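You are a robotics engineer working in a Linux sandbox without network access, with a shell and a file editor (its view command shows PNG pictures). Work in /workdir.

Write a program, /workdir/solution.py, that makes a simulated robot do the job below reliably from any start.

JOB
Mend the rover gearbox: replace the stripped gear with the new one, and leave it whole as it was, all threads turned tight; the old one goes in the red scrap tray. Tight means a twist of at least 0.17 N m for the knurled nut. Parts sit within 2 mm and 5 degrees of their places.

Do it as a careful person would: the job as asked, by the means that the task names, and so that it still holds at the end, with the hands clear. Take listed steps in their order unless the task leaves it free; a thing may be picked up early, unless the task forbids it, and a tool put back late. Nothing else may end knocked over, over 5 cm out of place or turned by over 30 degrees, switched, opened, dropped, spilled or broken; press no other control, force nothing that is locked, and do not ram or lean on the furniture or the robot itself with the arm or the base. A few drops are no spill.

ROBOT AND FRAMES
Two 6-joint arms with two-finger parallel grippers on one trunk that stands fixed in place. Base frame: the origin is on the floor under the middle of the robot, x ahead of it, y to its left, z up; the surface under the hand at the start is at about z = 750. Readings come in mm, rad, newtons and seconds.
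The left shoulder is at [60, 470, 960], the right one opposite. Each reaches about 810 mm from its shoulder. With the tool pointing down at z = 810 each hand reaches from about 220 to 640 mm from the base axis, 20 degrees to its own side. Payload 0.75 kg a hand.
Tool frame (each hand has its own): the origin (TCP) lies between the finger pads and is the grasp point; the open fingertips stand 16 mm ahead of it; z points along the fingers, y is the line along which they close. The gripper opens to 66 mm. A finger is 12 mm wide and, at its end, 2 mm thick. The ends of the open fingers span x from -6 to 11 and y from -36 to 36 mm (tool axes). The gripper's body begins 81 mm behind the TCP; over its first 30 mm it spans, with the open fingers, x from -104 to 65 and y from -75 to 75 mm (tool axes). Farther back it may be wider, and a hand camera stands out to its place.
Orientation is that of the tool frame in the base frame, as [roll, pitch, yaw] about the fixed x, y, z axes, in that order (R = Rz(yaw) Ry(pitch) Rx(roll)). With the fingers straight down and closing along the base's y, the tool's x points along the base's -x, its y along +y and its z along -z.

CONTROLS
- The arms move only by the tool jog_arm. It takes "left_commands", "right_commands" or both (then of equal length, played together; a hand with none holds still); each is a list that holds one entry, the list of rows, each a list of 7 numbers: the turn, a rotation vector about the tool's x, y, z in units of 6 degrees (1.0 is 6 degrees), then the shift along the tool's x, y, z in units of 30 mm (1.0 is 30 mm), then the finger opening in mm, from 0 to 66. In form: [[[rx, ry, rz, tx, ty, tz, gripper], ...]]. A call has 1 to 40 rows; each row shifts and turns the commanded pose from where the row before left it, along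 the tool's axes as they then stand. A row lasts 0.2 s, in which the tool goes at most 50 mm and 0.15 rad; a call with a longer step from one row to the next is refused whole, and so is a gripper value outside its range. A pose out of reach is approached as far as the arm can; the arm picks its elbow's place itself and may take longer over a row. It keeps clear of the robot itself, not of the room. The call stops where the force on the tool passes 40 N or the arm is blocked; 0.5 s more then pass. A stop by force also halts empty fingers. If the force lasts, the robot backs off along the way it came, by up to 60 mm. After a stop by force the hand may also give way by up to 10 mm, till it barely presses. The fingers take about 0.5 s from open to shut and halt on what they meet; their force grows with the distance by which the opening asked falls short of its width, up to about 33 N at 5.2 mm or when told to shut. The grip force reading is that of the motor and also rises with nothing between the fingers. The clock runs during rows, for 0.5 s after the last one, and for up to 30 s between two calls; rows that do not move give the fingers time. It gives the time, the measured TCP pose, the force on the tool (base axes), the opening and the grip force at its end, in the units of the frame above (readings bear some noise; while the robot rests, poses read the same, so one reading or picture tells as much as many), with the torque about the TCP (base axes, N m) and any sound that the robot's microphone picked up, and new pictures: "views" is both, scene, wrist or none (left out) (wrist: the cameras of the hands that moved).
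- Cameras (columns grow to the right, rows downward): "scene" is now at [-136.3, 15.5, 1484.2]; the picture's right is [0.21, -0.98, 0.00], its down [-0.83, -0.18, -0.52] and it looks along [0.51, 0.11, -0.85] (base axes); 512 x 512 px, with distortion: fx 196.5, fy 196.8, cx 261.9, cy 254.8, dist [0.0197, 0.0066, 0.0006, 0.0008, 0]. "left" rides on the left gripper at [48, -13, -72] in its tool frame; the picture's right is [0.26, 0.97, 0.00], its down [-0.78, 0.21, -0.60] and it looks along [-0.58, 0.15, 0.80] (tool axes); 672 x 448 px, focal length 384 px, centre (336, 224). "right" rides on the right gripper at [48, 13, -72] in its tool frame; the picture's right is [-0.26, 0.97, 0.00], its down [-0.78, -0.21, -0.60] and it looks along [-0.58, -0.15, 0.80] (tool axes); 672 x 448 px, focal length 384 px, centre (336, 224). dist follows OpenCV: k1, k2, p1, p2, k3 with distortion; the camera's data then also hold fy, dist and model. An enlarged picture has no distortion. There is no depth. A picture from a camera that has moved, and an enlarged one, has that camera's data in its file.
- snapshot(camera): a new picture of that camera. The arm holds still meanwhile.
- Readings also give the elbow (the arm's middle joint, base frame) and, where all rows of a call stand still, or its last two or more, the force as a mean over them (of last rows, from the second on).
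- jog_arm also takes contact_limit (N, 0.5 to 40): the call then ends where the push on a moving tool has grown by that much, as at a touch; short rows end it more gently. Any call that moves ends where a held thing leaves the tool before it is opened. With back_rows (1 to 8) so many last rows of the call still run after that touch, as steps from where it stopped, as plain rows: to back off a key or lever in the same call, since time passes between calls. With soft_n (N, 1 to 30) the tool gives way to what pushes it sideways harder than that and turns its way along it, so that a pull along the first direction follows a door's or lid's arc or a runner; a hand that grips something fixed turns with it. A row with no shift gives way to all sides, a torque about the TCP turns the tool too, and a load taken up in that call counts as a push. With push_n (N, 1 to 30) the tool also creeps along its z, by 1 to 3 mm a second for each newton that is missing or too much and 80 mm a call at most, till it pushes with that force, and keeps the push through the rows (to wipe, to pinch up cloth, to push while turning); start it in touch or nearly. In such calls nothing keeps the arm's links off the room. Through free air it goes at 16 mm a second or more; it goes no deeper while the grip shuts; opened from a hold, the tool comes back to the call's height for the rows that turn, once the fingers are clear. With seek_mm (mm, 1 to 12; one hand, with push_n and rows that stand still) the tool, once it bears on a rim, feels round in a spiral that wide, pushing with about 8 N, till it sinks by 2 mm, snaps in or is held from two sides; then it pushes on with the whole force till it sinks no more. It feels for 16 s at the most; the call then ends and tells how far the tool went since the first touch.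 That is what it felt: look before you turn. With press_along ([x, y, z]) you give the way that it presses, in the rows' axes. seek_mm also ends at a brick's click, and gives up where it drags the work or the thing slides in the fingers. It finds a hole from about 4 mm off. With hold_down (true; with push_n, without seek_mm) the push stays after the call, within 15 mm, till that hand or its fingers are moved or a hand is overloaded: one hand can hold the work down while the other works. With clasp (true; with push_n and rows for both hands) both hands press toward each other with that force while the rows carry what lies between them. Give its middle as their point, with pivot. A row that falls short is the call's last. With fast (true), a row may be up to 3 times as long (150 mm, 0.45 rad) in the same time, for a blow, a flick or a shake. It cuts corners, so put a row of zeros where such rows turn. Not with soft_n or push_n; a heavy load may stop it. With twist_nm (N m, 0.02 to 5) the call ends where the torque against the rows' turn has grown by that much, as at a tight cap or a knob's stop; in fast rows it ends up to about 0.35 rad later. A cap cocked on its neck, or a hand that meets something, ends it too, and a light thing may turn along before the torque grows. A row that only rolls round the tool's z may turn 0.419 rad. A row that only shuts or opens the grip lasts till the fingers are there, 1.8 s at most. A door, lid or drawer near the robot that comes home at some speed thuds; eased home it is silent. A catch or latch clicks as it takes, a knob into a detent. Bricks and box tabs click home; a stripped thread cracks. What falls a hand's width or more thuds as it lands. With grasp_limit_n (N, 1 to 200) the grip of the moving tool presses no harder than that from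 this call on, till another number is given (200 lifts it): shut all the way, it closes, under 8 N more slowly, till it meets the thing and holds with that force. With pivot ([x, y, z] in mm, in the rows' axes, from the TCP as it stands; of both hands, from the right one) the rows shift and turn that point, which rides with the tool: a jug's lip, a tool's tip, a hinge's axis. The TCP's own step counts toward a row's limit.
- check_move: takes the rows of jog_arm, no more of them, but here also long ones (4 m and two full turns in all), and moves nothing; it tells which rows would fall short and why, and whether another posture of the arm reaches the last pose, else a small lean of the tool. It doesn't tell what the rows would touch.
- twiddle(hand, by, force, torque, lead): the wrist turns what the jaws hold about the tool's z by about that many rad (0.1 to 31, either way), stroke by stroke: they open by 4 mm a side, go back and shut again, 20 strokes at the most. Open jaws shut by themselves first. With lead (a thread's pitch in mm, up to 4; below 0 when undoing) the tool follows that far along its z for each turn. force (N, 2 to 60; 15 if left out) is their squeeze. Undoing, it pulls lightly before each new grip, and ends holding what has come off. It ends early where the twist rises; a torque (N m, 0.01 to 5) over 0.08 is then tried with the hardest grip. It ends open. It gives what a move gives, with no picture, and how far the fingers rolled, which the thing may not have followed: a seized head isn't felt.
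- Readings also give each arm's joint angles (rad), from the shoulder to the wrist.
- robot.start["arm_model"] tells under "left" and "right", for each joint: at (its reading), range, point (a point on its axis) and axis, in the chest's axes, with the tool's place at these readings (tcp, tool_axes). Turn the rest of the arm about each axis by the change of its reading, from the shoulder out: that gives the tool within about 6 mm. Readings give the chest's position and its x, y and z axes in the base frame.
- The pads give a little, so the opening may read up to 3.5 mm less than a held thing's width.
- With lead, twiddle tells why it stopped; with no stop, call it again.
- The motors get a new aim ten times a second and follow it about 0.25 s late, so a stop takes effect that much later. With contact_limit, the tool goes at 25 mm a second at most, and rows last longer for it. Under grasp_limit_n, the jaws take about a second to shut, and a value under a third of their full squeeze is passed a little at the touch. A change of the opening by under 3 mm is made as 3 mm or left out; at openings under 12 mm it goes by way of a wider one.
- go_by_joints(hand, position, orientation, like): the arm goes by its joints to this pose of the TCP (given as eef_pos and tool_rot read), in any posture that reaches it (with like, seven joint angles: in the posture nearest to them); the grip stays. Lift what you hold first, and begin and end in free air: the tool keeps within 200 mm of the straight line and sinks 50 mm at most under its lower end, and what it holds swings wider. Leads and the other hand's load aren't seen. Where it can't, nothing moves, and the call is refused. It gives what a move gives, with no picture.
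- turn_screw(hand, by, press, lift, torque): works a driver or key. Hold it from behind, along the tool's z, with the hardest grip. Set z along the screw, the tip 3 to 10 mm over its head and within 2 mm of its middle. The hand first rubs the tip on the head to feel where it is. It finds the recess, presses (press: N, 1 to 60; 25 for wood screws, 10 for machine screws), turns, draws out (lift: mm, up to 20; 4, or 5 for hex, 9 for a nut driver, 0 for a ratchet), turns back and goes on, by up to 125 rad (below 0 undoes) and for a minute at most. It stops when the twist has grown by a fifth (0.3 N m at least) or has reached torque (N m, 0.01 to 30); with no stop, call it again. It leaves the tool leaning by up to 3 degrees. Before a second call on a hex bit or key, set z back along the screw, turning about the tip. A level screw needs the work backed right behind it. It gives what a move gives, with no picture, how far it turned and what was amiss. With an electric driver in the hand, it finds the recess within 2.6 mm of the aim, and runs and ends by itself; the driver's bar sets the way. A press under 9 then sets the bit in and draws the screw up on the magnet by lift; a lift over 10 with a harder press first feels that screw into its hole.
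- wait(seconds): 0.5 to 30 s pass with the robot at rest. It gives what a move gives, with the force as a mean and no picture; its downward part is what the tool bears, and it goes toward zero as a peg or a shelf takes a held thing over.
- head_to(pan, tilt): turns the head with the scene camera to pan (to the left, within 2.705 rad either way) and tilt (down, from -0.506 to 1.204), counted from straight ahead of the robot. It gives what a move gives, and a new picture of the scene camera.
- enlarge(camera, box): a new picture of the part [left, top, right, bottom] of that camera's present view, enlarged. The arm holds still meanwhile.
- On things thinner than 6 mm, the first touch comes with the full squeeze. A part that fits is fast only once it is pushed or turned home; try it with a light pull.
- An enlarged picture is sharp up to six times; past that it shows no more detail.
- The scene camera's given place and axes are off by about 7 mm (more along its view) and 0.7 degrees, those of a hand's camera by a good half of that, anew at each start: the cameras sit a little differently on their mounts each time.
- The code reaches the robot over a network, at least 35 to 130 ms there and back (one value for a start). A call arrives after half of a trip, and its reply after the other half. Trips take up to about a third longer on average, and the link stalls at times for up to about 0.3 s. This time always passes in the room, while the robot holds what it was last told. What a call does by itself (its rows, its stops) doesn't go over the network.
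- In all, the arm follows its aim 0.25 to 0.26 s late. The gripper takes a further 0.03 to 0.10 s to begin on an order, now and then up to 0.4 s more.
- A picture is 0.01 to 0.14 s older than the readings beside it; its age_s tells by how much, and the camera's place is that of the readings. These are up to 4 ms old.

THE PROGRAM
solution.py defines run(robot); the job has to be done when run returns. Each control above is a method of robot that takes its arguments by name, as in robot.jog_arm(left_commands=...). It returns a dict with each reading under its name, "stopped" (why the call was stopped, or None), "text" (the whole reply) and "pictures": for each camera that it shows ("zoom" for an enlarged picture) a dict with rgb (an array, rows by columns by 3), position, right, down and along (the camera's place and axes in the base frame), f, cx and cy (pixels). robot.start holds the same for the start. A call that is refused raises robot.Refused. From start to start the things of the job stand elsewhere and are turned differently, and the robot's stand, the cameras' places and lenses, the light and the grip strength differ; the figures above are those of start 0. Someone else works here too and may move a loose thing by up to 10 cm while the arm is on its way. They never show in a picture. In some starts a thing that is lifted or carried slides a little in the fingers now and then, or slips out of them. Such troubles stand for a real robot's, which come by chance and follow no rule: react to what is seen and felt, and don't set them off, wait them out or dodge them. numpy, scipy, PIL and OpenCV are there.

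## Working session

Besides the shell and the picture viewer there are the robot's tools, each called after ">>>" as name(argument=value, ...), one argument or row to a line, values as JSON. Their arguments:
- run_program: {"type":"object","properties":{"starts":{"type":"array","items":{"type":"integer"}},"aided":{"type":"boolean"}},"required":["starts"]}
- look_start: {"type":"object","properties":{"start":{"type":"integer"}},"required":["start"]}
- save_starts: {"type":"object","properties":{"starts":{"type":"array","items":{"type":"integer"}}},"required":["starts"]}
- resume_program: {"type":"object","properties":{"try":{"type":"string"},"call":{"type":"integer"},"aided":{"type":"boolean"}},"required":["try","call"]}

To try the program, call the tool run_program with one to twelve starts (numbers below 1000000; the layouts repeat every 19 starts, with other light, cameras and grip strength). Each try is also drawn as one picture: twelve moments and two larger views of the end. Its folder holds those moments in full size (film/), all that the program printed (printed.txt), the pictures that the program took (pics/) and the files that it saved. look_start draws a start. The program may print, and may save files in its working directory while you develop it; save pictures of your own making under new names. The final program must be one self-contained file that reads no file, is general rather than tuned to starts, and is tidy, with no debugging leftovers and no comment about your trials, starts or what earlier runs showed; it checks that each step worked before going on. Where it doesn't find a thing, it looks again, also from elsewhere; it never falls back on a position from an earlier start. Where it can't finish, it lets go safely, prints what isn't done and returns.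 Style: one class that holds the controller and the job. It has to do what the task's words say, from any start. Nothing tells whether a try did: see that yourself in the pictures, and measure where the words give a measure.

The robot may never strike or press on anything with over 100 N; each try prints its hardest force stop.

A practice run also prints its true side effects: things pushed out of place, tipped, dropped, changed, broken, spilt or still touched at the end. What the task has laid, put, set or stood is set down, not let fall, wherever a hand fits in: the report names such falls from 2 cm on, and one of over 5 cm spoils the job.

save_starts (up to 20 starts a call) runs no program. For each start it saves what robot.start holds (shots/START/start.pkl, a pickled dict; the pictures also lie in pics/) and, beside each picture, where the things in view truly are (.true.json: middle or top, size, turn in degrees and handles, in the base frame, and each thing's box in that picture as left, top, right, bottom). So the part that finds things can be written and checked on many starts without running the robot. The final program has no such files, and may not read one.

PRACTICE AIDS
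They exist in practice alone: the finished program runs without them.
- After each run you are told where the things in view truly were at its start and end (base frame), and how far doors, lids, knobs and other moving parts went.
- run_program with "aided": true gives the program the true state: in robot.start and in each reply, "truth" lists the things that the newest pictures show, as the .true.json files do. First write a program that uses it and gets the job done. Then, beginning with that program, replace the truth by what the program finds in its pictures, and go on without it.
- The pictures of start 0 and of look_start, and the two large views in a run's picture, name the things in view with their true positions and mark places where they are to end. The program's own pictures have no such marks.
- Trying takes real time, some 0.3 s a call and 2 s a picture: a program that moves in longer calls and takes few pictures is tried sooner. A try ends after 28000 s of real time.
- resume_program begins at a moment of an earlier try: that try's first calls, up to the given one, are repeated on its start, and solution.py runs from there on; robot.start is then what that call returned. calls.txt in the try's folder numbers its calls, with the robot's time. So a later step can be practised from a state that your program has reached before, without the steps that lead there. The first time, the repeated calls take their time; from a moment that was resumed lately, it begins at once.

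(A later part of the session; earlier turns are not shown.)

```bash
cd /workdir && sed -n 1,310p src/e_job.py
```

```text
    # -------------------------------------------------------------------------------------- looking

    def overview(self, points):
        """An enlarged picture from the head that takes in these points."""
        pixels = project(self.head, apply(inverse(self.base @ self.head.camera), points))
        middle, half = (pixels.min(0) + pixels.max(0)) / 2, np.ptp(pixels, axis=0).max() / 2
        box = np.clip(np.r_[middle - half, middle + half], 0, 511)
        view = view_of(self.call("enlarge", camera="scene", box=[int(edge) for edge in box])["pictures"]["zoom"])
        view.camera, view.from_head = self.base @ view.camera, True
        return view

    def survey(self):
        """The table round the gearbox as the head sees it, with the empty hands out of the way."""
        for arm in self.arms:
            if not arm.held:
                self.park(arm)
        return self.overview(SURVEY_AREA)

    def look(self, arm):
        """Take a picture with a hand, and learn from it how the hand holds its part and where the hand is."""
        picture = self.call("snapshot", camera=arm.name)["pictures"][arm.name]
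        view = view_of(picture, moved_solids(inverse(arm.mount), [hull(piece) for piece in finger_corners(self.gap(arm))], 1.0))
        if arm.held:
            self.measure_hold(arm, view)
            view.screens += moved_solids(inverse(arm.mount) @ arm.held.in_hand, arm.held.shape.solids, 2.0)
        view.anchored = self.anchor(arm, view)
        view.camera = self.tool(arm) @ arm.mount
        return view

    def measure_hold(self, arm, view):
        """A held part can slide along the pads and turn about the line between them."""
        part = arm.held
        expected, pads = inverse(arm.mount) @ part.in_hand, inverse(part.in_hand) @ frame(place=(part.shape.pad, 0, PAD_Z))
        for scale in (1, 4):
            doubt = spread((0.008, 0.03 * scale, 0.01), (1.5 * scale, 0.5, 1.5 * scale))
            doubt = moved_doubt(pads, doubt) + spread((0, 0, 0.06 * (part.shape is GEAR)), 0)
            fit = best_fit(view, part.shape, expected, doubt, tries=20 * scale)
            if fit.share > 0.36:
                part.in_hand = arm.mount @ fit.pose
                return True
        return False

    def among_others(self, view, thing):
        """The view with all other things as screens, so that none of them is taken for this one."""
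        solids = self.gearbox(thing).solids
        for other in self.things:
            if other.state == "loose" and other is not thing and other is not self.tray:
                solids = solids + moved_solids(other.pose, other.shape.solids, 6.0)
        return SimpleNamespace(**{**vars(view), "screens": view.screens + moved_solids(inverse(view.camera), solids, 0.3)})

    def fit_near(self, view, thing, place, doubt, form=None, tries=24):
        """Fit a thing near a place; the result's pose is in the gearbox's frame."""
        form, expected, view = form or thing.shape, inverse(view.camera) @ place, self.among_others(view, thing)
        fit = best_fit(view, form, expected, doubt, () if form.round else search_slab(view, form, expected, doubt), tries)
        enough = fit.support > (12 if form is TRAY and fit.share > 0.7 else 0.15 * len(form.edges))
        fit.good = enough and fit.share > (0.28 if form.round or view.from_head else 0.35)
        if fit.good and form is GEAR:
            fit.good = material(view, fit.pose) == ("brass" if thing is self.old_gear else "plastic")
        fit.shape, fit.pose = form, view.camera @ fit.pose
        if view.from_head:
            eye = view.camera[:3, 3]
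            fit.pose[:3, 3] = eye + (fit.pose[:3, 3] - eye) * eye[2] / (eye[2] - fit.pose[2, 3])
        return fit

    def search(self, view, thing, levels=(0,)):
        """All good fits of a thing in a picture, on the table or at other levels on the gearbox."""
        view, fits = self.among_others(view, thing), []
        middle, forms = ((-40, 40), [thing.kind]) if view.from_head else (view.camera[:2, 3], thing.forms)
        for form, level in product(forms, levels):
            lying = form.round and form.period != TOOTH
            if lying:
                places, step, shift = lumps(view, form, middle, 350) if not level else [], np.pi / 6, (5, 5, 2)
            elif form.round:
                places, step, shift = bores(view, form, level, middle, 350), TOOTH, (2, 2, 4)
            else:
                places, step, shift = patches(view, form, level, middle, 400)[:3], np.pi, (12, 12, 6)
            for place, yaw in product(places, np.arange(0, form.period - 0.1, step)):
                if place[0, 3] < LEAFLET_X + 20 and (not level or (abs(place[:2, 3]) < (30, 86)).all()):
                    doubt = spread((0.008, 0.008, 0.15), shift)
                    fit = self.fit_near(view, thing, place @ upright(0, 0, 0, yaw), doubt, form, 6 if lying else 24)
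                    if fit.good and fit.evidence > 5 and (not lying or shows_bore(view, form, inverse(view.camera) @ fit.pose)):
                        fits.append(fit)
        return fits

    def note(self, thing, fits):
        """Take the best fit for the pose of a loose thing, and tell whether there was one. In doubt it stands upright."""
        fits = [fit for fit in fits if fit.good]
        if fits:
            fit = max(fits, key=lambda each: each.evidence + 4 * (each.shape is thing.kind))
            thing.state, thing.shape, thing.pose = "loose", fit.shape, upright(*fit.pose[:3, 3], yaw_of(fit.pose))
        return bool(fits)

    def spot(self, view, thing):
        """Measure a loose thing anew. A part that has fallen may not stand as it seemed to from afar,
        and the long edges of a cover or tray that has been moved may still fit where it was."""
        fit = self.fit_near(view, thing, thing.pose, spread((0.008, 0.008, 0.1), (4, 4, 3)))
        in_doubt = len(thing.forms) > 1 and thing.shape.period == TOOTH if thing.kind.round else fit.share < 0.6
        return self.note(thing, [fit] + (self.search(view, thing) if in_doubt else []))

    def spot_on_pins(self, view, part):
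        doubt = spread((0.03, 0.03, 0.1 if part.shape is GEAR else 0.03), 4)
        fits = [self.fit_near(view, part, shifted(part.seat, UP * rise), doubt) for rise in np.arange(0, part.shape.entry + 3, 5)]
        fit = max(fits, key=lambda each: (each.good, each.merit))
        if fit.good and (part is self.cover or np.linalg.norm((fit.pose - part.seat)[:2, 3]) < 4):
            part.state, part.pose = "on pins", fit.pose
        return part.state == "on pins"

    def look_from(self, x, y, yaw):
        """A picture from above this place, or None if no hand is free to go there."""
        pose = pointing_down((x, y, TRAVEL_Z + 20), yaw)
        for arm in sorted(self.arms, key=lambda each: np.linalg.norm(apply(self.base, each.chain.shoulder)[:2] - (x, y))):
            if len(arm.sights) > 1 and not any(each.held for each in self.arms if each is not arm) and self.within_lean(arm, pose, 0.45):
                self.make_way(arm)
                self.travel(arm, pose)
                return self.look(arm)
        return None

    def find(self, thing):
        """Look for a thing on its pins if it was last seen there, then with the head, and then with the hands all round."""
        thing.shape, last = thing.kind, thing.pose
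        if thing.state == "lost" and last[2, 3] > 40 and np.linalg.norm((last - thing.seat)[:2, 3]) < 40:
            view = self.look_from(-45, thing.seat[1, 3], 0)
            if view and self.spot_on_pins(view, thing):
                return
        sightings = sorted(self.search(self.survey(), thing), key=lambda fit: -fit.evidence)
        if thing is self.tray and self.note(thing, sightings):
            return
        fits, yaw = [], next(thing.aspects)
        likely = [fit.pose for fit in sightings if fit.evidence > 0.6 * sightings[0].evidence][:2] + [last]
        for lookout in [(place[0, 3] - 45 * np.cos(yaw), place[1, 3] - 45 * np.sin(yaw), yaw) for place in likely] + LOOKOUTS:
            view = self.look_from(*lookout)
            fits += self.search(view, thing, (0, 65, 80, NUT_Z)) if view else []
            if any(fit.evidence > 0.09 * len(fit.shape.edges) for fit in fits):
                break
        if not self.note(thing, fits):
            thing.state = "lost"
            raise (RuntimeError if self.may_have_tipped(thing) else LookupError)(f"the {thing.name} was not found")

    def may_have_tipped(self, thing):
        """From now on look for a thing in all the ways that it can lie, and tell whether that was done before."""
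        before, thing.forms = thing.forms, [thing.kind, *thing.kind.tipped]
        return len(before) == len(thing.forms)

    # ------------------------------------------------------------------------------------- planning

    def obstacles(self, part, place):
        """What a hand has to keep clear of when it holds a part at a place off the gearbox."""
        top = 114 if any(nut.state == "seated" for nut in self.nuts) else 112 if self.cover.state == "seated" else 107
        leaflet = np.array([[-0.98, 0, 0.2, 0.98 * max(LEAFLET_X, place[0, 3] + 70)]])
        solids = [HOUSING.solids[0], block(28, 84, 0, top), leaflet] + moved_solids(self.base, [PLATFORM])
        for thing in self.things:
            if thing.state == "loose" and thing is not part:
                solids += moved_solids(thing.pose, TRAY_WALLS if thing is self.tray else thing.shape.solids)
        return solids

    def stance(self, arm, part, place, in_hand, room=4.0, spare=6.0):
        """The best tool pose that has the part at this place, with so much room round the hand and reach to spare, or None."""
        form, bearing = part.shape, self.toward(arm, place[:3, 3])
        poses = [place @ upright(0, 0, 0, yaw) @ inverse(in_hand) for yaw in np.arange(0, 6.2, form.period)]
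        seated = place[2, 3] > 40
        outward = spare * np.array([np.cos(bearing), np.sin(bearing), 0]) + UP * (form.entry + 6 if seated else 12)
        hand, solids, best = hand_points(self.opening(form)), self.obstacles(part, place), None
        for pose in sorted(poses, key=lambda each: abs(wrapped(yaw_of(each) - bearing))):
            joints = self.joints_for(arm, shifted(pose, outward))
            if joints is not None and joints[4] > STRAIGHT_WRIST + spare / 100 and abs(joints[3]) < 1.6 + spare / 100:
                clearance = np.inf if seated else distance_to(apply(pose, hand), solids).min()
                if clearance > room:
                    best, room = pose, clearance + 1
                if clearance > 14:
                    break
        return best

    def plan(self, part, places, arms=None, leans=LEANS):
        """The arm and the first hold, by these leans, with which a part can be held at each of these places."""
        for lean, arm in product(leans, arms or self.arms):
            for turn in (-np.pi / 2 * arm.side, np.pi / 2 * arm.side) if part is self.cover else (np.pi * (lean < 0),):
                in_hand = holding(part.shape, lean, turn)
                if len(arm.sights) > 1 and all(self.stance(arm, part, place, in_hand) is not None for place in places):
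                    return arm, in_hand
        return None, None

    def free_spot(self, view, arm, part, in_hand, keep_clear=(), suits=lambda place: True):
        """The nearest place of bare table where the hand can set a part down."""
        room, places = elbow_room(view, (-40, 50), 340, 4.0)
        for pose, form in [(thing.pose, thing.shape) for thing in self.things if thing.state == "loose" and thing is not part] + list(keep_clear):
            room = np.minimum(room, distance_to(places.reshape(-1, 3), moved_solids(pose, form.solids)).reshape(room.shape) - 10)
        if part is self.cover:
            room = cv2.erode(room, np.ones((1, 35)), borderValue=0) - 4
        places, room = places[::3, ::3].reshape(-1, 3), room[::3, ::3].ravel()
        cost = np.hypot(places[:, 0] + 90, places[:, 1] - 150 * arm.side) + 15 * np.maximum(0, 52 - room)
        for k in np.argsort(cost):
            for yaw in (0,) if part.shape is part.kind else self.toward(arm, places[k]) + np.array([1.3, -1.3]):
                place = upright(*places[k], yaw)
                if room[k] > 32 and places[k, 0] < 60 and self.stance(arm, part, place, in_hand, 10) is not None and suits(place):
                    return place
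        raise RuntimeError(f"there is no room on the table for the {part.name}")

    # ------------------------------------------------------------------------------------- handling

    def refresh(self, view, part):
        """Measure the pose of a part that is about to be taken, or has just been let go."""
        if part.state == "loose":
            seen = self.spot(view, part)
        else:
            tilt, rise = (0.005, 1.0) if part.state == "seated" else (0.02, 2.5)
            fit = self.fit_near(view, part, part.pose, spread((tilt, tilt, 0.1 if part.shape is GEAR else 0.01), (1, 1, rise)))
            seen = fit.good
            if seen:
                part.pose = fit.pose
        if not seen:
            part.state = "lost"
            raise LookupError(f"the {part.name} is not where it was")

    def reach_for(self, arm, part, in_hand):
        """Bring the open fingers round a part, looking again on the way."""
        self.make_way(arm)
        arm.grip = self.opening(part.shape)
        for height in (45, 10, 0):
            before, form = part.pose, part.shape
            grasp = self.stance(arm, part, upright(*part.pose[:3, 3], yaw_of(part.pose)), in_hand, 0, -10)
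            if grasp is None:
                raise LookupError(f"the {part.name} cannot be taken as planned")
            if height > 10:
                self.travel(arm, shifted(grasp, UP * height))
            else:
                self.approach(arm, shifted(grasp, UP * height), 0.6 + 0.2 * height)
            if height:
                self.refresh(self.look(arm), part)
            if np.linalg.norm((part.pose - before)[:2, 3]) > 14:
                part.state = "lost"
                raise LookupError(f"the {part.name} has been moved")
            if part.shape is not form:
                raise LookupError(f"the {part.name} does not lie as it seemed to")

    def shut_on(self, arm, part):
        """Shut the fingers, check that the part is between them, and note how it lies there."""
        self.jog(arm, self.easing_rows(arm) + self.grip_rows(arm, 0))
        if abs(self.gap(arm) - part.shape.width + 1) > 4:
            self.jog(arm, self.release_rows(arm, part.shape))
            self.lift(arm, 50, 15)
            raise LookupError(f"the fingers missed the {part.name}")
        part.in_hand = inverse(self.tool(arm)) @ part.pose
        part.in_hand[1, 3] -= apply(part.in_hand, (0, 0, part.shape.grip))[1]

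    def take(self, arm, part, in_hand):
        self.reach_for(arm, part, in_hand)
        self.shut_on(arm, part)
        rise = 20 if part.state == "loose" else part.shape.entry + 8
        if part is self.old_gear and part.state != "loose":
            self.new_gear.seat = upright(0, AXLE_Y, GEAR_Z, yaw_of(part.pose))
        arm.held, part.state = part, "held"
        self.lift(arm, rise)
        self.look(arm)

    def fetch(self, part, goals, arms=None, leans=LEANS):
        """Take a part so that it can be put at the goals, by way of another place on the table if need be."""
        arm, in_hand = self.plan(part, [part.pose, *goals], arms, leans)
        if arm is None:
            self.put_aside(part, lambda place: self.plan(part, [place, *goals], arms, leans)[0] is not None)
            raise LookupError(f"the {part.name} has to be taken anew")
        self.take(arm, part, in_hand)
        return arm

    def turn_up(self, part):
        """Give a part that has tipped over a quarter turn: the hand takes it leaning one way and sets it down leaning the other."""
        view, arm = self.survey(), self.fetch(part, [], leans=(-ASLANT, ASLANT) if part.shape.period == TOOTH else (ASLANT, -ASLANT))
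        in_hand = holding(part.shape, np.copysign(ASLANT, part.in_hand[0, 2]))
        pose = self.stance(arm, part, self.free_spot(view, arm, part, in_hand), in_hand)
        pose = shifted(pose, UP * (part.shape.turned_grip - part.shape.grip))
        self.travel(arm, shifted(pose, UP * 40))
        self.approach(arm, shifted(pose, UP * 15), 3)
        self.lower(arm, pose, 14)
        self.release(arm, "lost")

    def release(self, arm, state):
        part, pose = arm.held, self.tool(arm) @ arm.held.in_hand
        arm.held, part.state, part.pose = None, state, upright(*pose[:3, 3], yaw_of(pose))
        self.jog(arm, self.release_rows(arm, part.shape))
        self.lift(arm, 35, 15)

    def let_go(self, arm, state):
        """Open the fingers, rise clear of the part and see how it has come to rest."""
        part = arm.held
        self.release(arm, state)
        self.refresh(self.look(arm), part)

    def carry(self, arm, place, height):
        """Bring the held part to this height over a place, and take a picture from there."""
        self.travel(arm, shifted(self.placing(arm, place), UP * height))
        return self.look(arm)

    def placing(self, arm, place):
        """The tool pose that has the held part at a place."""
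        part = arm.held
        if part.shape is NUT and place is part.seat:
            pose = self.over_stud(arm, shifted(place, UP * 6), -STROKE)
            return shifted(pose, (place - pose @ part.in_hand)[:3, 3])
        pose = self.stance(arm, part, place, part.in_hand, -2, -3 if place is part.seat else -15)
        if pose is None:
            raise LookupError(f"the {part.name} has turned in the fingers")
        return pose

    def set_down(self, arm, place):
        self.carry(arm, place, 40)
        pose = self.placing(arm, place)
        self.approach(arm, shifted(pose, UP * 13), 3)
        self.lower(arm, pose, 14)
        self.let_go(arm, "loose")

    def line_up(self, arm):
```

```bash
cd /workdir && sed -n 310,600p src/e_job.py
```

```text
    def line_up(self, arm):
        """Bring the held part just above its pins, and return the tool pose that would seat it."""
        part = arm.held
        self.carry(arm, part.seat, part.shape.entry + 25)
        self.approach(arm, shifted(self.placing(arm, part.seat), UP * (part.shape.entry + 5)), 1.5)
        self.look(arm)
        pose = self.placing(arm, part.seat)
        self.approach(arm, shifted(pose, UP * (part.shape.entry + 4)), 0.5)
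        return pose

    def slide_home(self, arm, pose):
        """Work the held gear or cover down over its pins, and tell whether it got to its seat."""
        part = arm.held
        left = self.lower(arm, pose)
        if left > part.shape.entry - 4:
            self.feel_for_hole(arm)
            pose = shifted(pose, (self.tool(arm) - pose)[:3, 3] * (0.5, 0.5, 0))
            left = self.lower(arm, pose)
        for effort in (1, 2, 3, 3):
            if not 3 < left < part.shape.entry - 2:
                break
            swing, lead = effort * (0.02 if part is self.cover else 0.1), 2 + 3 * effort
            self.move(arm, *[
                turned_about((0, AXLE_Y, 0), swing * np.sin(2 * angle))
                @ shifted(pose, (effort * np.sin(angle), effort * np.sin(3 * angle), max(left - lead, -3)))
                for angle in np.linspace(0, 2 * np.pi, 19)])
            left = self.lower(arm, pose, lead=lead)
        return left < 5

    # ------------------------------------------------------------------------------------- the nuts

    def over_stud(self, arm, place, roll):
        """The tool pose that holds a nut at a place on its stud, with the wrist at this angle.
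        It leans as far as a whole stroke needs."""
        joints = self.reaching(arm, upright(*place[:3, 3] + UP * 4, self.toward(arm, place[:3, 3])) @ inverse(holding(NUT, 0)))
        return shifted(self.tool(arm, joints), -UP * 4) @ turned_about((NUT.pad, 0, 0), roll - self.roll_of(arm, joints))

    def nut_arm(self, nut):
        """The arm that stands most upright over a nut's stud."""
        arms = [arm for arm in self.arms if len(arm.sights) > 1 and self.within_lean(arm, shifted(nut.seat, UP * 25), 0.3)]
        if not arms:
            raise RuntimeError(f"neither hand reaches the {nut.name}")
        return min(arms, key=lambda arm: round(tilt_of(self.over_stud(arm, nut.seat, 0)), 3))

    def grip_nut(self, arm, nut, roll):
        """Take a fresh grip on a nut that is on its stud, with the wrist at this angle and the fingertips clear of the cover."""
        self.make_way(arm)
        if np.linalg.norm((self.tool(arm) - nut.seat)[:2, 3]) > 12:
            arm.grip = self.opening(NUT)
            self.travel(arm, shifted(self.over_stud(arm, nut.pose, 0), UP * 35))
            self.refresh(self.look(arm), nut)
        higher = UP * np.clip(2.5 - nut.undone / (2 * np.pi), 0, 2)
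        clear = self.reaching(arm, self.over_stud(arm, nut.pose, 0)) + BACK_OFF
        self.jog(arm, self.release_rows(arm, NUT) + self.rows_to(arm, np.r_[clear[:5], arm.goal[5]]) + self.roll_rows(arm, roll))
        for within in (2.0, 2.3, 2.6, 3.0):
            self.approach(arm, self.over_stud(arm, shifted(nut.pose, higher), roll), 1.2, 3)
            self.refresh(self.look(arm), nut)
            if np.linalg.norm((self.tool(arm) - self.over_stud(arm, shifted(nut.pose, higher), roll))[:3, 3]) < within:
                break
        self.shut_on(arm, nut)

    def turn_nut(self, arm, nut, roll, step=0.41, **options):
        """Turn the gripped nut about its own axis, and tell whether the wrist got to this angle."""
        pivot = np.clip(apply(nut.in_hand, (0, 0, NUT.grip)), (0, -0.5, 0), (5, 0.5, 16))
        before = self.roll_of(arm, self.joints(arm))
        done = self.jog(arm, self.roll_rows(arm, min(roll, STROKE), step, pivot), pivot=pivot.tolist(), **options)
        nut.undone -= self.roll_of(arm, self.joints(arm)) - before
        nut.pose = shifted(nut.seat, UP * np.clip(nut.undone, 0, THREAD) / (2 * np.pi))
        return done

    def comes_off(self, arm, nut):
        """Pull lightly at the gripped nut, and keep it in the hand if it follows."""
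        arm.held = nut
        if self.lift(arm, 10, 4) < 4.5:
            arm.held, nut.state = None, "on pins"
            return False
        nut.state = "held"
        self.lift(arm, 15)
        return True

    def unscrew(self, arm, nut):
        """Undo a nut in strokes, and end with it in the hand."""
        nut.state = "on pins"
        for _ in range(14):
            self.grip_nut(arm, nut, STROKE)
            self.turn_nut(arm, nut, -STROKE)
            if nut.undone > THREAD - 1.5 and self.comes_off(arm, nut):
                self.jog(arm, self.roll_rows(arm, 0))
                self.look(arm)
                return
        raise RuntimeError(f"the {nut.name} does not come off")

    def start_thread(self, arm, nut):
        """Set the held nut on its stud and turn it under a light push until the thread holds it."""
        for _ in range(4):
            pose = self.line_up(arm)
            if tilt_of(nut.in_hand) > 0.1 or np.linalg.norm(apply(nut.in_hand, (0, 0, NUT.grip)) - (NUT.pad, 0, PAD_Z)) > 4:
                raise LookupError(f"the {nut.name} has slid in the fingers")
            self.lower(arm, shifted(pose, UP * 6), 2)
            nut.undone = THREAD
            self.turn_nut(arm, nut, 0, 0.25)
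            self.turn_nut(arm, nut, STROKE)
            if not self.comes_off(arm, nut):
                return
        raise LookupError(f"the thread of the {nut.name} does not catch")

    def run_down(self, arm, nut):
        """Turn a nut down, quickly while it is surely free and then slowly until it is tight.
        If it gets tight sooner than the thread's length has it, a second grip has to confirm that."""
        drag, stall = [0.06], np.inf
        for _ in range(16):
            self.grip_nut(arm, nut, -STROKE)
            gap = self.gap(arm)
            if 1.5 < nut.undone < stall - 0.7 and self.turn_nut(arm, nut, nut.undone - 1.3 - STROKE, twist_nm=0.2):
                drag.append(self.twist(arm))
            if self.tighten(arm, nut, np.median(drag), gap):
                if nut.undone < 0.7 or nut.undone > stall - 0.7:
                    self.jog(arm, self.release_rows(arm, NUT))
                    self.lift(arm, 30, 15)
                    return
                stall = nut.undone
        raise RuntimeError(f"the {nut.name} does not get tight")

    def tighten(self, arm, nut, drag, gap):
        """Use the rest of a stroke to tighten a nut, with a margin for the noise of the reading, and tell whether
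        that was enough. Drag is what the twist reads while the nut runs free, and gap the opening of a sound grip."""
        while self.roll_of(arm, arm.goal) < STROKE - 0.05 and not self.turn_nut(arm, nut, STROKE, 0.06, twist_nm=0.1):
            twists = []
            while self.roll_of(arm, arm.goal) < STROKE and len(twists) < 20 and (len(twists) < 4 or max(twists) > 0.08):
                self.turn_nut(arm, nut, self.roll_of(arm, arm.goal) + 0.03)
                twists.append(self.twist(arm) - drag)
                if self.gap(arm) < gap - 1.2:
                    return False
                if twists[-1] > TIGHT + 0.1 or (len(twists) > 9 and np.mean(twists[-6:]) > TIGHT + 0.02):
                    return True
        return False

    # ------------------------------------------------------------------------------------ the steps

    def get_ready(self):
        for arm in self.arms:
            self.measure_mount(arm)
        for arm in self.arms:
            self.park(arm)
        self.find_gearbox()
        for arm in self.arms[::-1]:
            self.get_bearings(arm)
        self.find(self.tray)
        self.find(self.new_gear)

    def put_aside(self, part, suits=lambda place: True):
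        """Lay a part on a free place of the table, from wherever it is."""
        view, arm = self.survey(), next((arm for arm in self.arms if arm.held is part), None)
        if arm:
            self.set_down(arm, self.free_spot(view, arm, part, part.in_hand))
        elif part.shape is NUT and part.state != "loose":
            arm, for_cover = self.nut_arm(part), []
            if self.cover.state == "seated":
                hand, in_hand = self.plan(self.cover, [self.cover.pose])
                for_cover = [(self.free_spot(view, hand, self.cover, in_hand), COVER)]
            place = self.free_spot(view, arm, part, holding(NUT, 0), for_cover)
            self.unscrew(arm, part)
            self.set_down(arm, place)
        else:
            arm, in_hand = self.plan(part, [part.pose])
            if arm is None:
                raise RuntimeError(f"neither hand reaches the {part.name}")
            place = self.free_spot(view, arm, part, in_hand, suits=suits)
            self.take(arm, part, in_hand)
            self.set_down(arm, place)

    def take_off(self, part):
        if part.state != "loose":
            self.put_aside(part)

    def in_tray(self, gear):
        return gear.state == "loose" and (np.abs((inverse(self.tray.pose) @ gear.pose)[:2, 3]) < np.subtract(TRAY.half, 15)).all()

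    def scrap(self, gear):
        self.find(self.tray)
        if self.in_tray(gear) and (gear.shape is not GEAR or self.plan(gear, [gear.pose])[0] is None):
            return
        arm = self.fetch(gear, [shifted(self.tray.pose, UP * TRAY_FLOOR)])
        if not self.spot(self.carry(arm, shifted(self.tray.pose, UP * TRAY_FLOOR), 80), self.tray):
            self.carry(arm, gear.seat, 70)
            self.find(self.tray)
        self.set_down(arm, shifted(self.tray.pose, UP * TRAY_FLOOR))
        if not self.in_tray(gear):
            raise LookupError("the old gear is not in the tray")

    def put_in(self, part):
        """Fit the new gear or the cover."""
        arm = self.fetch(part, [part.seat])
        for _ in range(4):
            pose = self.line_up(arm)
            if self.slide_home(arm, pose):
                self.let_go(arm, "on pins")
                return self.check_seat(part)
            self.lift(arm, pose[2, 3] + part.shape.entry + 10 - self.tool(arm)[2, 3])
        raise LookupError(f"the {part.name} does not go in")

    def screw_on(self, nut):
        arm = self.nut_arm(nut)
        if nut.state == "loose":
            self.fetch(nut, [], [arm], LEANS[:3])
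        elif nut.undone > THREAD - 5:
            self.unscrew(arm, nut)
        if arm.held:
            self.start_thread(arm, nut)
        self.run_down(arm, nut)
        self.refresh(self.look(arm), nut)
        if nut.undone > 9 and nut.pose[2, 3] > NUT_Z + 1.2:
            nut.undone += 2 * np.pi
            self.unscrew(arm, nut)
            raise LookupError(f"the {nut.name} jammed on its thread")
        self.check_seat(nut)

    def check_seat(self, part):
        if part.pose[2, 3] - part.seat[2, 3] > (5 if part.shape is GEAR else 3) or tilt_of(part.pose) > 0.06:
            raise LookupError(f"the {part.name} does not sit right")
        part.state, part.pose = "seated", part.seat

    def check_tray(self, gear):
        self.find(self.tray)
        self.find(gear)
        if not self.in_tray(gear):
            self.persist(self.scrap, gear)

    def persist(self, step, part):
        """Do a step, and begin it again whenever its part turns out to be elsewhere."""
        for _ in range(12):
            try:
                if part.state == "held":
                    self.put_aside(part)
                if part.state == "lost":
                    self.find(part)
                if part.shape is part.kind or (part is self.old_gear and self.in_tray(part)):
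                    return step(part)
                self.turn_up(part)
            except LookupError as trouble:
                print(f"Trying again: {trouble}.")
        raise RuntimeError(f"the {part.name} could not be handled")

    def withdraw(self):
        """Set down whatever is still held, let go, and take both hands clear."""
        for arm in sorted(self.arms, key=lambda each: each.parked):
            with suppress(LookupError, RuntimeError):
                if arm.held:
                    self.put_aside(arm.held)
            with suppress(LookupError, RuntimeError):
                if arm.held:
                    tool = self.tool(arm)
                    self.lower(arm, shifted(tool, -UP * tool[2, 3]))
            arm.held = None
            with suppress(RuntimeError):
                if self.gap(arm) < OPEN - 5:
                    self.jog(arm, self.easing_rows(arm) + self.grip_rows(arm, min(OPEN, self.gap(arm) + 20)))
                self.park(arm)

    def mend(self):
        steps = [(self.take_off, part, f"taking off the {part.name}") for part in (*self.nuts, self.cover)]
        steps += [(self.scrap, self.old_gear, "putting the old gear in the tray")]
        steps += [(self.put_in, part, f"fitting the {part.name}") for part in (self.new_gear, self.cover)]
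        steps += [(self.screw_on, nut, f"tightening the {nut.name}") for nut in self.nuts]
        steps += [(self.check_tray, self.old_gear, "checking the tray")]
        try:
            self.get_ready()
            while steps:
                self.persist(*steps[0][:2])
                steps.pop(0)
            print("The gearbox is mended, and the old gear is in the scrap tray.")
        except Exception as trouble:
            print(f"Stopped, because {trouble}. Not done: {', '.join(step[2] for step in steps)}.")
        self.withdraw()


def run(robot):
    GearboxRepair(robot).mend()
```

```bash
cd /workdir && for f in hook lib e6 e7 ed lg fake t21 t22 rp zm; do echo "#### $f"; cat dev/$f.py; done
```

```text
#### hook


# ======== development hooks ========
import pickle, os, time, traceback
np.set_printoptions(suppress=True, linewidth=200)
def log(*a):
    with open('log.txt', 'a') as f: print(*a, file=f)
_best_fit = best_fit
FITS = []
def best_fit(view, part, expected, doubt, *a, **k):
    f = _best_fit(view, part, expected, doubt, *a, **k); FITS.append((f, f.pose, expected, doubt)); del FITS[:-20]
    return f
def r1(x, n=1): return np.round(x, n).tolist()
class Dev(GearboxRepair):
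    ncall = 0
    def call(self, control, **a):
        self.ncall += 1
        try: r = GearboxRepair.call(self, control, **a)
        except Exception as e: log(self.ncall, 'REFUSED', repr(e)); self.ncall -= 1; raise
        if r.get('heard'): log(self.ncall, 'HEARD', r['heard'])
        with open('trace.txt', 'a') as f:
            f.write(f"--- {self.ncall} {control} " + str({k: (len(v[0]) if 'commands' in k else v) for k, v in a.items()}) + '\n' + r['text'] + '\n')
        if r.get('stopped'): log(self.ncall, control, 'STOPPED', r['stopped'])
        if any('out of reach' in k for k in r): log(self.ncall, 'OUT OF REACH')
        if r.get('pictures'):
            st = {k: v for k, v in self.__dict__.items() if k not in ('robot', 'head')}
            pickle.dump(dict(reply=r, state=st), open(f'v{self.ncall:04d}.pkl', 'wb'))
        return r
    def jog(self, arm, rows, **o):
        try: return GearboxRepair.jog(self, arm, rows, **o)
        finally:
            if arm.sights: self.say(arm, f'  jog{len(rows)}')
    def anchor(self, arm, view):
        t = self.tool(arm)[:3, 3]; ok = GearboxRepair.anchor(self, arm, view); fit, pose, exp, doubt = FITS[-1]
        d = twist_of(inverse(pose) @ exp)
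        log(self.ncall, ' sight', arm.name[0], 'OK' if ok else '--', round(fit.support), round(fit.share, 2), r1(np.degrees(d[:3]), 2), r1(apply(motion(d), t) - t), 'maha', round(float(d @ np.linalg.solve(doubt, d)), 1))
        return ok
    def measure_hold(self, arm, view):
        p = arm.held; b = p.in_hand; ok = GearboxRepair.measure_hold(self, arm, view); fit = FITS[-1][0]; g = (0, 0, p.shape.grip)
        log(self.ncall, ' hold', p.name, 'OK' if ok else 'FAILED', round(fit.support), round(fit.share, 2), 'grip point', r1(apply(p.in_hand, g), 2), 'moved', r1(apply(p.in_hand, g) - apply(b, g), 2), 'tilt', r1(np.degrees(p.in_hand[:2, 2])), 'turned', r1(np.degrees(rotation_vector(p.in_hand @ inverse(b)))))
        self.truth(p)
        return ok
    def fit_near(self, view, thing, place, doubt, form=None, tries=24):
        f = GearboxRepair.fit_near(self, view, thing, place, doubt, form, tries)
        if f.share > (.2 if tries > 6 else .3): log(self.ncall, ' fit', thing.name + ('' if f.shape is thing.kind else '/' + str([f.shape is x for x in thing.kind.tipped].index(True))), 'OK' if f.good else '--', round(f.support), round(f.share, 2), r1(f.pose[:3, 3]), 'yaw', r1(np.degrees(yaw_of(f.pose))), 'tilt', r1(np.degrees(f.pose[:2, 2])), 'from', r1(place[:3, 3]))
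        if f.good: self.truth(thing)
        return f
    def say(self, arm, tag=''):
        t = self.tool(arm); n = arm.name; g = arm.base @ forward(arm.chain, self.true_joints(arm, arm.goal))[0]
        log(self.ncall, tag, n[0], r1(t[:3, 3]), 'miss', r1(t[:3, 3] - g[:3, 3]), r1(np.degrees(rotation_vector(t @ inverse(g)))), 'tilt', r1(np.degrees(t[:2, 2])), 'yaw', round(np.degrees(yaw_of(t)), 1), 'roll', round(self.roll_of(arm, self.joints(arm)), 2), 'gap', self.gap(arm), 'F', self.now[n + '_ft_force'], self.now[n + '_wrist_torque'][2], 'lag', r1(arm.lag), 't', self.now['t'])
    def check(self, tag):
        log('CHECK', tag, 'call', self.ncall, 't', self.now['t'])
        pickle.dump({k: v for k, v in self.__dict__.items() if k not in ('robot',)}, open(f'ck_{tag}.pkl', 'wb'))
    def persist(self, step, part):
        self.check(step.__name__ + '_' + part.name.replace(' ', '_')); return GearboxRepair.persist(self, step, part)
    def load(self, path):
        self.__dict__.update(pickle.load(open('/workdir/runs/' + path, 'rb')))
        for t in self.things:
            t.kind = dict(nut=NUT, cover=COVER, gear=GEAR, tray=TRAY)[t.name.split()[-1]]
            t.shape = min([t.kind] + t.kind.tipped, key=lambda f: abs(f.grip - t.shape.grip) if hasattr(f, 'grip') else 0)
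    def truth(self, thing):
        T = self.now.get('truth') or []; T = T['things'] if isinstance(T, dict) else T
        name = {'old gear': 'stripped gear', 'cover': 'gearbox cover'}.get(thing.name, 'knurled nut' if thing.kind is NUT else thing.name)
        c = np.round(inverse(self.base)[:2, 3] / 50 - (.4, .9)) * 50 + (20, 45)
        o = [(r1(np.array(t['centre']) - (*c, 750 + thing.shape.height / 2)), t.get('yaw'), t.get('tilt')) for t in T if t['name'] == name]
        if o: log('      truth', o)
def traced(name):
    inner = getattr(GearboxRepair, name)
    def f(self, *a, **k):
        log('##', self.ncall, name, [getattr(x, 'name', None) or (r1(x[:3, 3]) if getattr(x, 'shape', 0) == (4, 4) else '') for x in a]); t = time.process_time()
        try: r = inner(self, *a, **k)
        except Exception as e:
            log('## raised', name, repr(e))
            if type(e) not in (LookupError, RuntimeError): log(traceback.format_exc())
            raise
        if name == 'plan': log('##   ->', r[0] and (r[0].name, r1(np.degrees(tilt_of(r[1])))), round(time.process_time() - t, 1), 's')
        if name in ('free_spot',): log('##   ->', r1(r[:3, 3]), round(time.process_time() - t, 1), 's')
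        if name in ('lower', 'approach', 'lift', 'slide_home', 'comes_off'): log('##   ->', name, r if isinstance(r, (bool, np.bool_)) else round(r, 1))
        if name == 'tighten' and r: log('##   -> TIGHT undone', round(a[1].undone, 2), 'twist', self.twist(a[0]), 'drag', a[2], 'z', r1(self.tool(a[0])[2, 3]))
        return r
    f.__name__ = name; setattr(Dev, name, f)
for _n in 'take set_down put_in unscrew screw_on tighten find plan free_spot lower approach lift let_go get_bearings slide_home feel_for_hole start_thread comes_off scrap put_aside grip_nut check_tray withdraw turn_up'.split():
    if hasattr(GearboxRepair, _n): traced(_n)
#### lib
import sys,glob,pickle,time
sys.path[:0]=['/workdir','/workdir/dev']
open('/workdir/dev/_all.py','w').write(''.join(open(f).read() for f in sorted(glob.glob('/workdir/src/[a-z]_*.py'))));exec(compile(open('/workdir/dev/_all.py').read(),'/workdir/dev/_all.py','exec'))
from mont import mont
np.set_printoptions(suppress=True,linewidth=200)
def draw(view,pose,part,scale=1,im=None,col=(0,0,255)):
    if im is None: im=cv2.resize(view.rgb[:,:,::-1].copy(),None,fx=scale,fy=scale,interpolation=cv2.INTER_CUBIC)
    ok=in_sight(view,pose,part.edges[:,:3],part.solids)
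    for u in project(view,apply(pose,part.edges[ok,:3])): cv2.circle(im,tuple((((u+.5)*scale-.5)*16).round().astype(int)),12,col,-1,cv2.LINE_AA,4)
    return im
def load(run,n):
    d=pickle.load(open(f'/workdir/runs/{run}/v{n:04d}.pkl','rb'));j=GearboxRepair.__new__(GearboxRepair);j.__dict__.update(d['state']);pass
    name,pic=list(d['reply']['pictures'].items())[-1];j.robot=SimpleNamespace(snapshot=lambda **k:d['reply'],enlarge=lambda **k:d['reply'])
    return j,({a.name:a for a in j.arms}.get(name)),pic
def load2(run,n):
    j,a,pic=load(run,n)
    for t in j.things:
        t.kind=dict(nut=NUT,cover=COVER,gear=GEAR,tray=TRAY)[t.name.split()[-1]]
        t.shape=min([t.kind]+t.kind.tipped,key=lambda f:abs(f.grip-t.shape.grip) if hasattr(f,'grip') else 0)
    return j,a,pic
def truth(j,thing):
    T=j.now.get('truth') or []; T=T['things'] if isinstance(T,dict) else T
    name={'old gear':'stripped gear','cover':'gearbox cover'}.get(thing.name,'knurled nut' if thing.kind is NUT else thing.name)
    c=np.round(inverse(j.base)[:2,3]/50-(.4,.9))*50+(20,45)
    return [np.array(t['centre'])-(*c,750+thing.shape.height/2) for t in T if t['name']==name]
#### e6
def run(robot):
    j = Dev(robot)
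    try: j.mend(); log('END', j.now['t'])
    except Exception: log(traceback.format_exc()); print(traceback.format_exc()[-200:])
#### e7
def resume(robot, ck):
    j = Dev.__new__(Dev); j.robot = robot; j.load(ck); j.now.update({k: v for k, v in robot.start.items() if k != 'pictures'}); return j
def tour(j, t, dx=((-45,0,0),(-130,60,-.6),(-100,-110,.7),(40,-90,1.3),(-160,0,0))):
    p = t.pose[:2, 3].copy()
    for x, y, yaw in dx:
        v = j.look_from(p[0] + x, p[1] + y, yaw); log(j.ncall, 'TOUR', v is not None); j.truth(t)
    j.survey()
def run(robot):
    j = resume(robot, '019_start52/ck_screw_on_left_nut.pkl'); n = j.nuts[0]
    try:
        n.state = 'lost'; j.find(n); log('found', n.shape.height, n.shape.grip)
        j.turn_up(n); tour(j, n); j.check('after')
    except Exception: log(traceback.format_exc())
#### ed
def sub(path, old, new):
    path='/workdir/src/'+path; s=open(path).read(); assert s.count(old)==1,(path,old,s.count(old)); open(path,'w').write(s.replace(old,new))
def swap(path, start, end, new):
    path='/workdir/src/'+path; s=open(path).read(); a=s.index(start); b=s.index(end,a+1) if end else len(s); open(path,'w').write(s[:a]+new+s[b:])
#### lg
#!/usr/bin/env python3
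# lg.py RUN from to [level]: compact log between call numbers. level 0: steps; 1: + fits; 2: + jogs; 3: + sights
import sys,re,glob
run=glob.glob('/workdir/runs/'+sys.argv[1]+'*')[0]; a,b=int(sys.argv[2]),int(sys.argv[3]); lv=int(sys.argv[4]) if len(sys.argv)>4 else 1
n=0; out=[]
for l in open(run+'/log.txt'):
    l=l.rstrip(); m=re.match(r'(?:## )?(\d+) ',l)
    if m: n=int(m[1])
    if not a<=n<=b: continue
    l=re.sub(r' +',' ',l).replace(', ',',').replace("'",'').replace('-0.0,','0,').replace('0.0,','0,') if False else re.sub(r' +',' ',l).replace(', ',',').replace("'",'')
    l=re.sub(r'(\d)\.0\b',r'\1',l)
    if re.match(r'## (\d+ (approach|lift|lower|plan|free_spot|let_go|comes_off|slide_home|tighten|grip_nut)|-> (approach|lift))',l): continue
    if ' jog' in l and 'STOPPED' not in l:
        if lv<2: continue
        l=re.sub(r' miss (\[\S*\]) \[\S*\]',r' m\1',l); l=re.sub(r' lag \S* t \S*| yaw \S*','',l)
    elif ' sight ' in l:
        if lv<3: continue
    elif ' fit ' in l or ' hold ' in l:
        if lv<1 and 'FAILED' not in l and ' -- ' not in l: continue
        l=re.sub(r' from .*| moved \S*| turned \S*','',l).replace('grip point ','')
    elif l.startswith(' truth'):
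        if lv<1: continue
        t=re.findall(r'\((\[\S*?\],[^)]*)\)',l)
        if len(t)>1:
            t=[x for x in t if not re.match(r'\[0,-?72,99\]',x)] or t
        if out: out[-1]+=' T'+' '.join(t)
        continue
    l=l.replace('; the commanded pose is now the measured one','').replace('jog_arm STOPPED stopped in','STOP')
    out.append(l)
print('\n'.join(x[:170] for x in out))
#### fake
# dry check of planning on saved head pictures
from lib import *
from d1 import *
for s in D:
    j=GearboxRepair(SimpleNamespace(start=D[s]['start']))
    c=truth(s,'gearbox cover','near')[0]['centre'];j.base=inverse(upright(c[0],c[1],750))
    for a in j.arms:a.base=j.base;a.sights=[0,0]
    v=view_of(D[s]['wide']['pictures']['zoom']);v.camera=j.base@v.camera;v.from_head=True
    t0=time.time();o=[j.note(j.tray,j.search(v,j.tray,[TRAY])),j.note(j.new_gear,j.search(v,j.new_gear,[GEAR])),j.new_gear.pose[:2,3].round()]
    if not o[1]: j.new_gear.pose=upright(66,71);j.new_gear.state='loose'
    try:
        ca,ch=j.plan(j.cover,[j.cover.pose]);cs=j.free_spot(v,ca,j.cover,ch);o+=[ca.name[0],round(np.degrees(tilt_of(ch))),cs[:2,3].round()]
        for nut in j.nuts:
            a=j.nut_arm(nut);nut.pose=j.free_spot(v,a,nut,holding(NUT,0),[(cs,COVER)]);nut.state='loose';o+=[a.name[0],round(np.degrees(tilt_of(j.over_stud(a,nut.seat,STROKE))),1),round(j.roll_of(a,j.reaching(a,j.over_stud(a,nut.seat,-STROKE))),2),nut.pose[:2,3].round()]
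        j.cover.pose=j.free_spot(v,ca,j.cover,ch);j.cover.state='loose';o+=[j.cover.pose[:2,3].round()]
        for p,g in ((j.old_gear,shifted(j.tray.pose,UP*4)),(j.new_gear,j.new_gear.seat)):
            a,h=j.plan(p,[p.pose,g]);o+=[a and (a.name[0],round(np.degrees(tilt_of(h))),round(np.degrees(yaw_of(j.stance(a,p,p.pose,h)))))]
    except RuntimeError as e:o.append(e)
    print(s%19,*o,round(time.time()-t0,1))
#### t21
# search offline: t21.py run call thing
from lib import *
def show(run,n,name,forms=None):
    j,a,pic=load2(run,n); t=[t for t in j.things if t.name==name][0]
    if a: v=j.look(a)
    else: v=view_of(pic); v.camera=j.base@v.camera; v.from_head=True
    F=[t.kind]+t.kind.tipped; t.state='lost'; o=[]
    for k,f in enumerate(F):
        if not a and k: break
        t0=time.time(); fits=sorted(j.search(v,t,[f],(0,65,80,NUT_Z) if f.period==TOOTH and a else (0,)),key=lambda f:-f.evidence)
        o.append(f'{k}({time.time()-t0:.0f}s):'+' '.join(f'{x.evidence:.0f}/{x.share:.2f}{x.pose[:3,3].round().astype(int).tolist()}'+(f'y{np.degrees(yaw_of(x.pose)):.0f}' if f.period>1 else '') for x in fits[:2]))
    print(run[-2:],n,'T',[x[:2].round().tolist() for x in truth(j,t)],*o,flush=True)
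if __name__=='__main__':
    for n in sys.argv[3:]: show(sys.argv[1],int(n),sys.argv[2])
#### t22
from lib import *
ims=[];lab=[]
for x in sys.argv[3:]:
    r,n=x.split(':')[:2]; run=glob.glob('/workdir/runs/'+r+'*')[0].split('/')[-1]
    j,a,pic=load2(run,int(n)); v=j.look(a); t=[t for t in j.things if t.name==sys.argv[1]][0]; t.state='lost'; form=([t.kind]+t.kind.tipped)[int(sys.argv[2])]
    fits=j.search(v,t,[form]); 
    if not fits: continue
    f=max(fits,key=lambda f:f.evidence); pose=inverse(v.camera)@f.pose
    u=project(v,apply(pose,form.edges[:,:3])); c=(u.min(0)+u.max(0))/2; h=np.ptp(u,axis=0).max()*.8
    S=6; im=draw(v,pose,form,S)
    M=np.array([[1,0,0],[0,1,0]])*160/(h*S); M[:,2]=160-c*S*160/(h*S)
    ims.append(cv2.warpAffine(im,M,(320,320),flags=cv2.INTER_AREA)); lab.append(f'{x} {f.evidence:.0f} {f.share:.2f}')
mont(ims,'/workdir/pics/side.png',5,1,lab)
#### rp
# replay of the hand pictures of a run with the present vision code: rp.py RUN [verbose]
from lib import *
import copy
FITS=[]
_bf=best_fit
def best_fit(view,part,expected,doubt,*a,**k):
    f=_bf(view,part,expected,doubt,*a,**k); FITS.append((f,f.pose,expected,doubt)); return f
import lib; lib.best_fit=best_fit
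def replay(run,verbose=False,upto=9999):
    arms=None; out=[]; errs=[]
    for p in sorted(glob.glob(f'/workdir/runs/{run}/v*.pkl')):
        n=int(p[-8:-4])
        if n>upto: break
        j,a,pic=load2(run,n)
        if a is None or not hasattr(a,'seen_mount') or np.allclose(j.base,np.eye(4)): continue
        arms=arms or {}
        if a.name in arms:
            for k in ('base','offsets','mount','sights','postures','ripple','gain'):
                if hasattr(arms[a.name],k): setattr(a,k,getattr(arms[a.name],k))
        arms[a.name]=a
        t=j.tool(a)[:3,3]; t0=time.time()
        v=j.look(a); dt=time.time()-t0; fit,pose,exp,doubt=FITS[-1]; d=twist_of(inverse(pose)@exp)
        s=f"{n}{a.name[0]}{':' if v.anchored else '!'}{fit.support:.0f}/{fit.share:.2f} d{(j.tool(a)[:3,3]-t).round(1)} m{d@np.linalg.solve(doubt,d):.0f} {dt:.1f}s"
        for th in j.things:
            if th is a.held or th.state not in('seated','on pins') or th.shape is COVER: continue
            T=truth(j,th)
            if not T: continue
            T=min(T,key=lambda x:np.linalg.norm(x-th.seat[:3,3])); T[:2]=th.seat[:2,3]
            if abs(T[2]-th.seat[2,3])>9: continue
            f=j.fit_near(v,th,shifted(th.seat,T-th.seat[:3,3]) if th.shape is NUT else th.pose,spread((.01,.01,.1),(3,3,3)))
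            e=f.pose[:3,3]-T
            if f.support>20 and np.linalg.norm((j.tool(a)-th.seat)[:2,3])<20:
                s+=f" {th.name} {f.share:.2f} {e.round(1)}"; errs.append(e)
        if verbose and fit.support>10: print(s)
        out.append((fit.support,v.anchored))
    errs=np.array(errs)
    print(run,'anchored',sum(o[1] for o in out),'support',round(sum(o[0] for o in out)),'rms',np.sqrt((errs**2).mean(0)).round(2),'max',np.abs(errs).max(0).round(1),'mean',errs.mean(0).round(2))
if __name__=='__main__':
    for r in sys.argv[1].split(','): replay(r,len(sys.argv)>2,int(sys.argv[2]) if len(sys.argv)>2 else 9999)
#### zm
# zm.py name run:call ... : zoomed crops round a thing, raw and with the fit
from lib import *
ims=[];lab=[]
for x in sys.argv[2:]:
    r,n=x.split(':'); run=glob.glob('/workdir/runs/*'+r)[0].split('/')[-1]
    j,a,pic=load2(run,int(n)); v=j.look(a); cam=inverse(v.camera)
    t=min([t for t in j.things if sys.argv[1] in t.name and t.state!='lost'],key=lambda t:0 if t is a.held else np.linalg.norm((t.pose-j.tool(a))[:3,3]))
    pose=inverse(a.mount)@t.in_hand if t is a.held else cam@j.fit_near(v,t,t.pose,spread((.01,.01,.1),(3,3,3))).pose
    u=project(v,apply(pose,t.shape.edges[:,:3])); c=(u.min(0)+u.max(0))/2; h=np.ptp(u,axis=0).max()*.7
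    S=6; raw=cv2.resize(v.rgb[:,:,::-1].copy(),None,fx=S,fy=S,interpolation=cv2.INTER_CUBIC); im=draw(v,pose,t.shape,S,raw.copy(),(0,0,255))
    M=np.array([[1,0,0],[0,1,0]])*200/(h*S); M[:,2]=200-c*S*200/(h*S)
    ims.append(cv2.warpAffine(im,M,(400,400),flags=cv2.INTER_AREA)); lab.append(x)
mont(ims,'/workdir/pics/m.png',4,1,lab)
```

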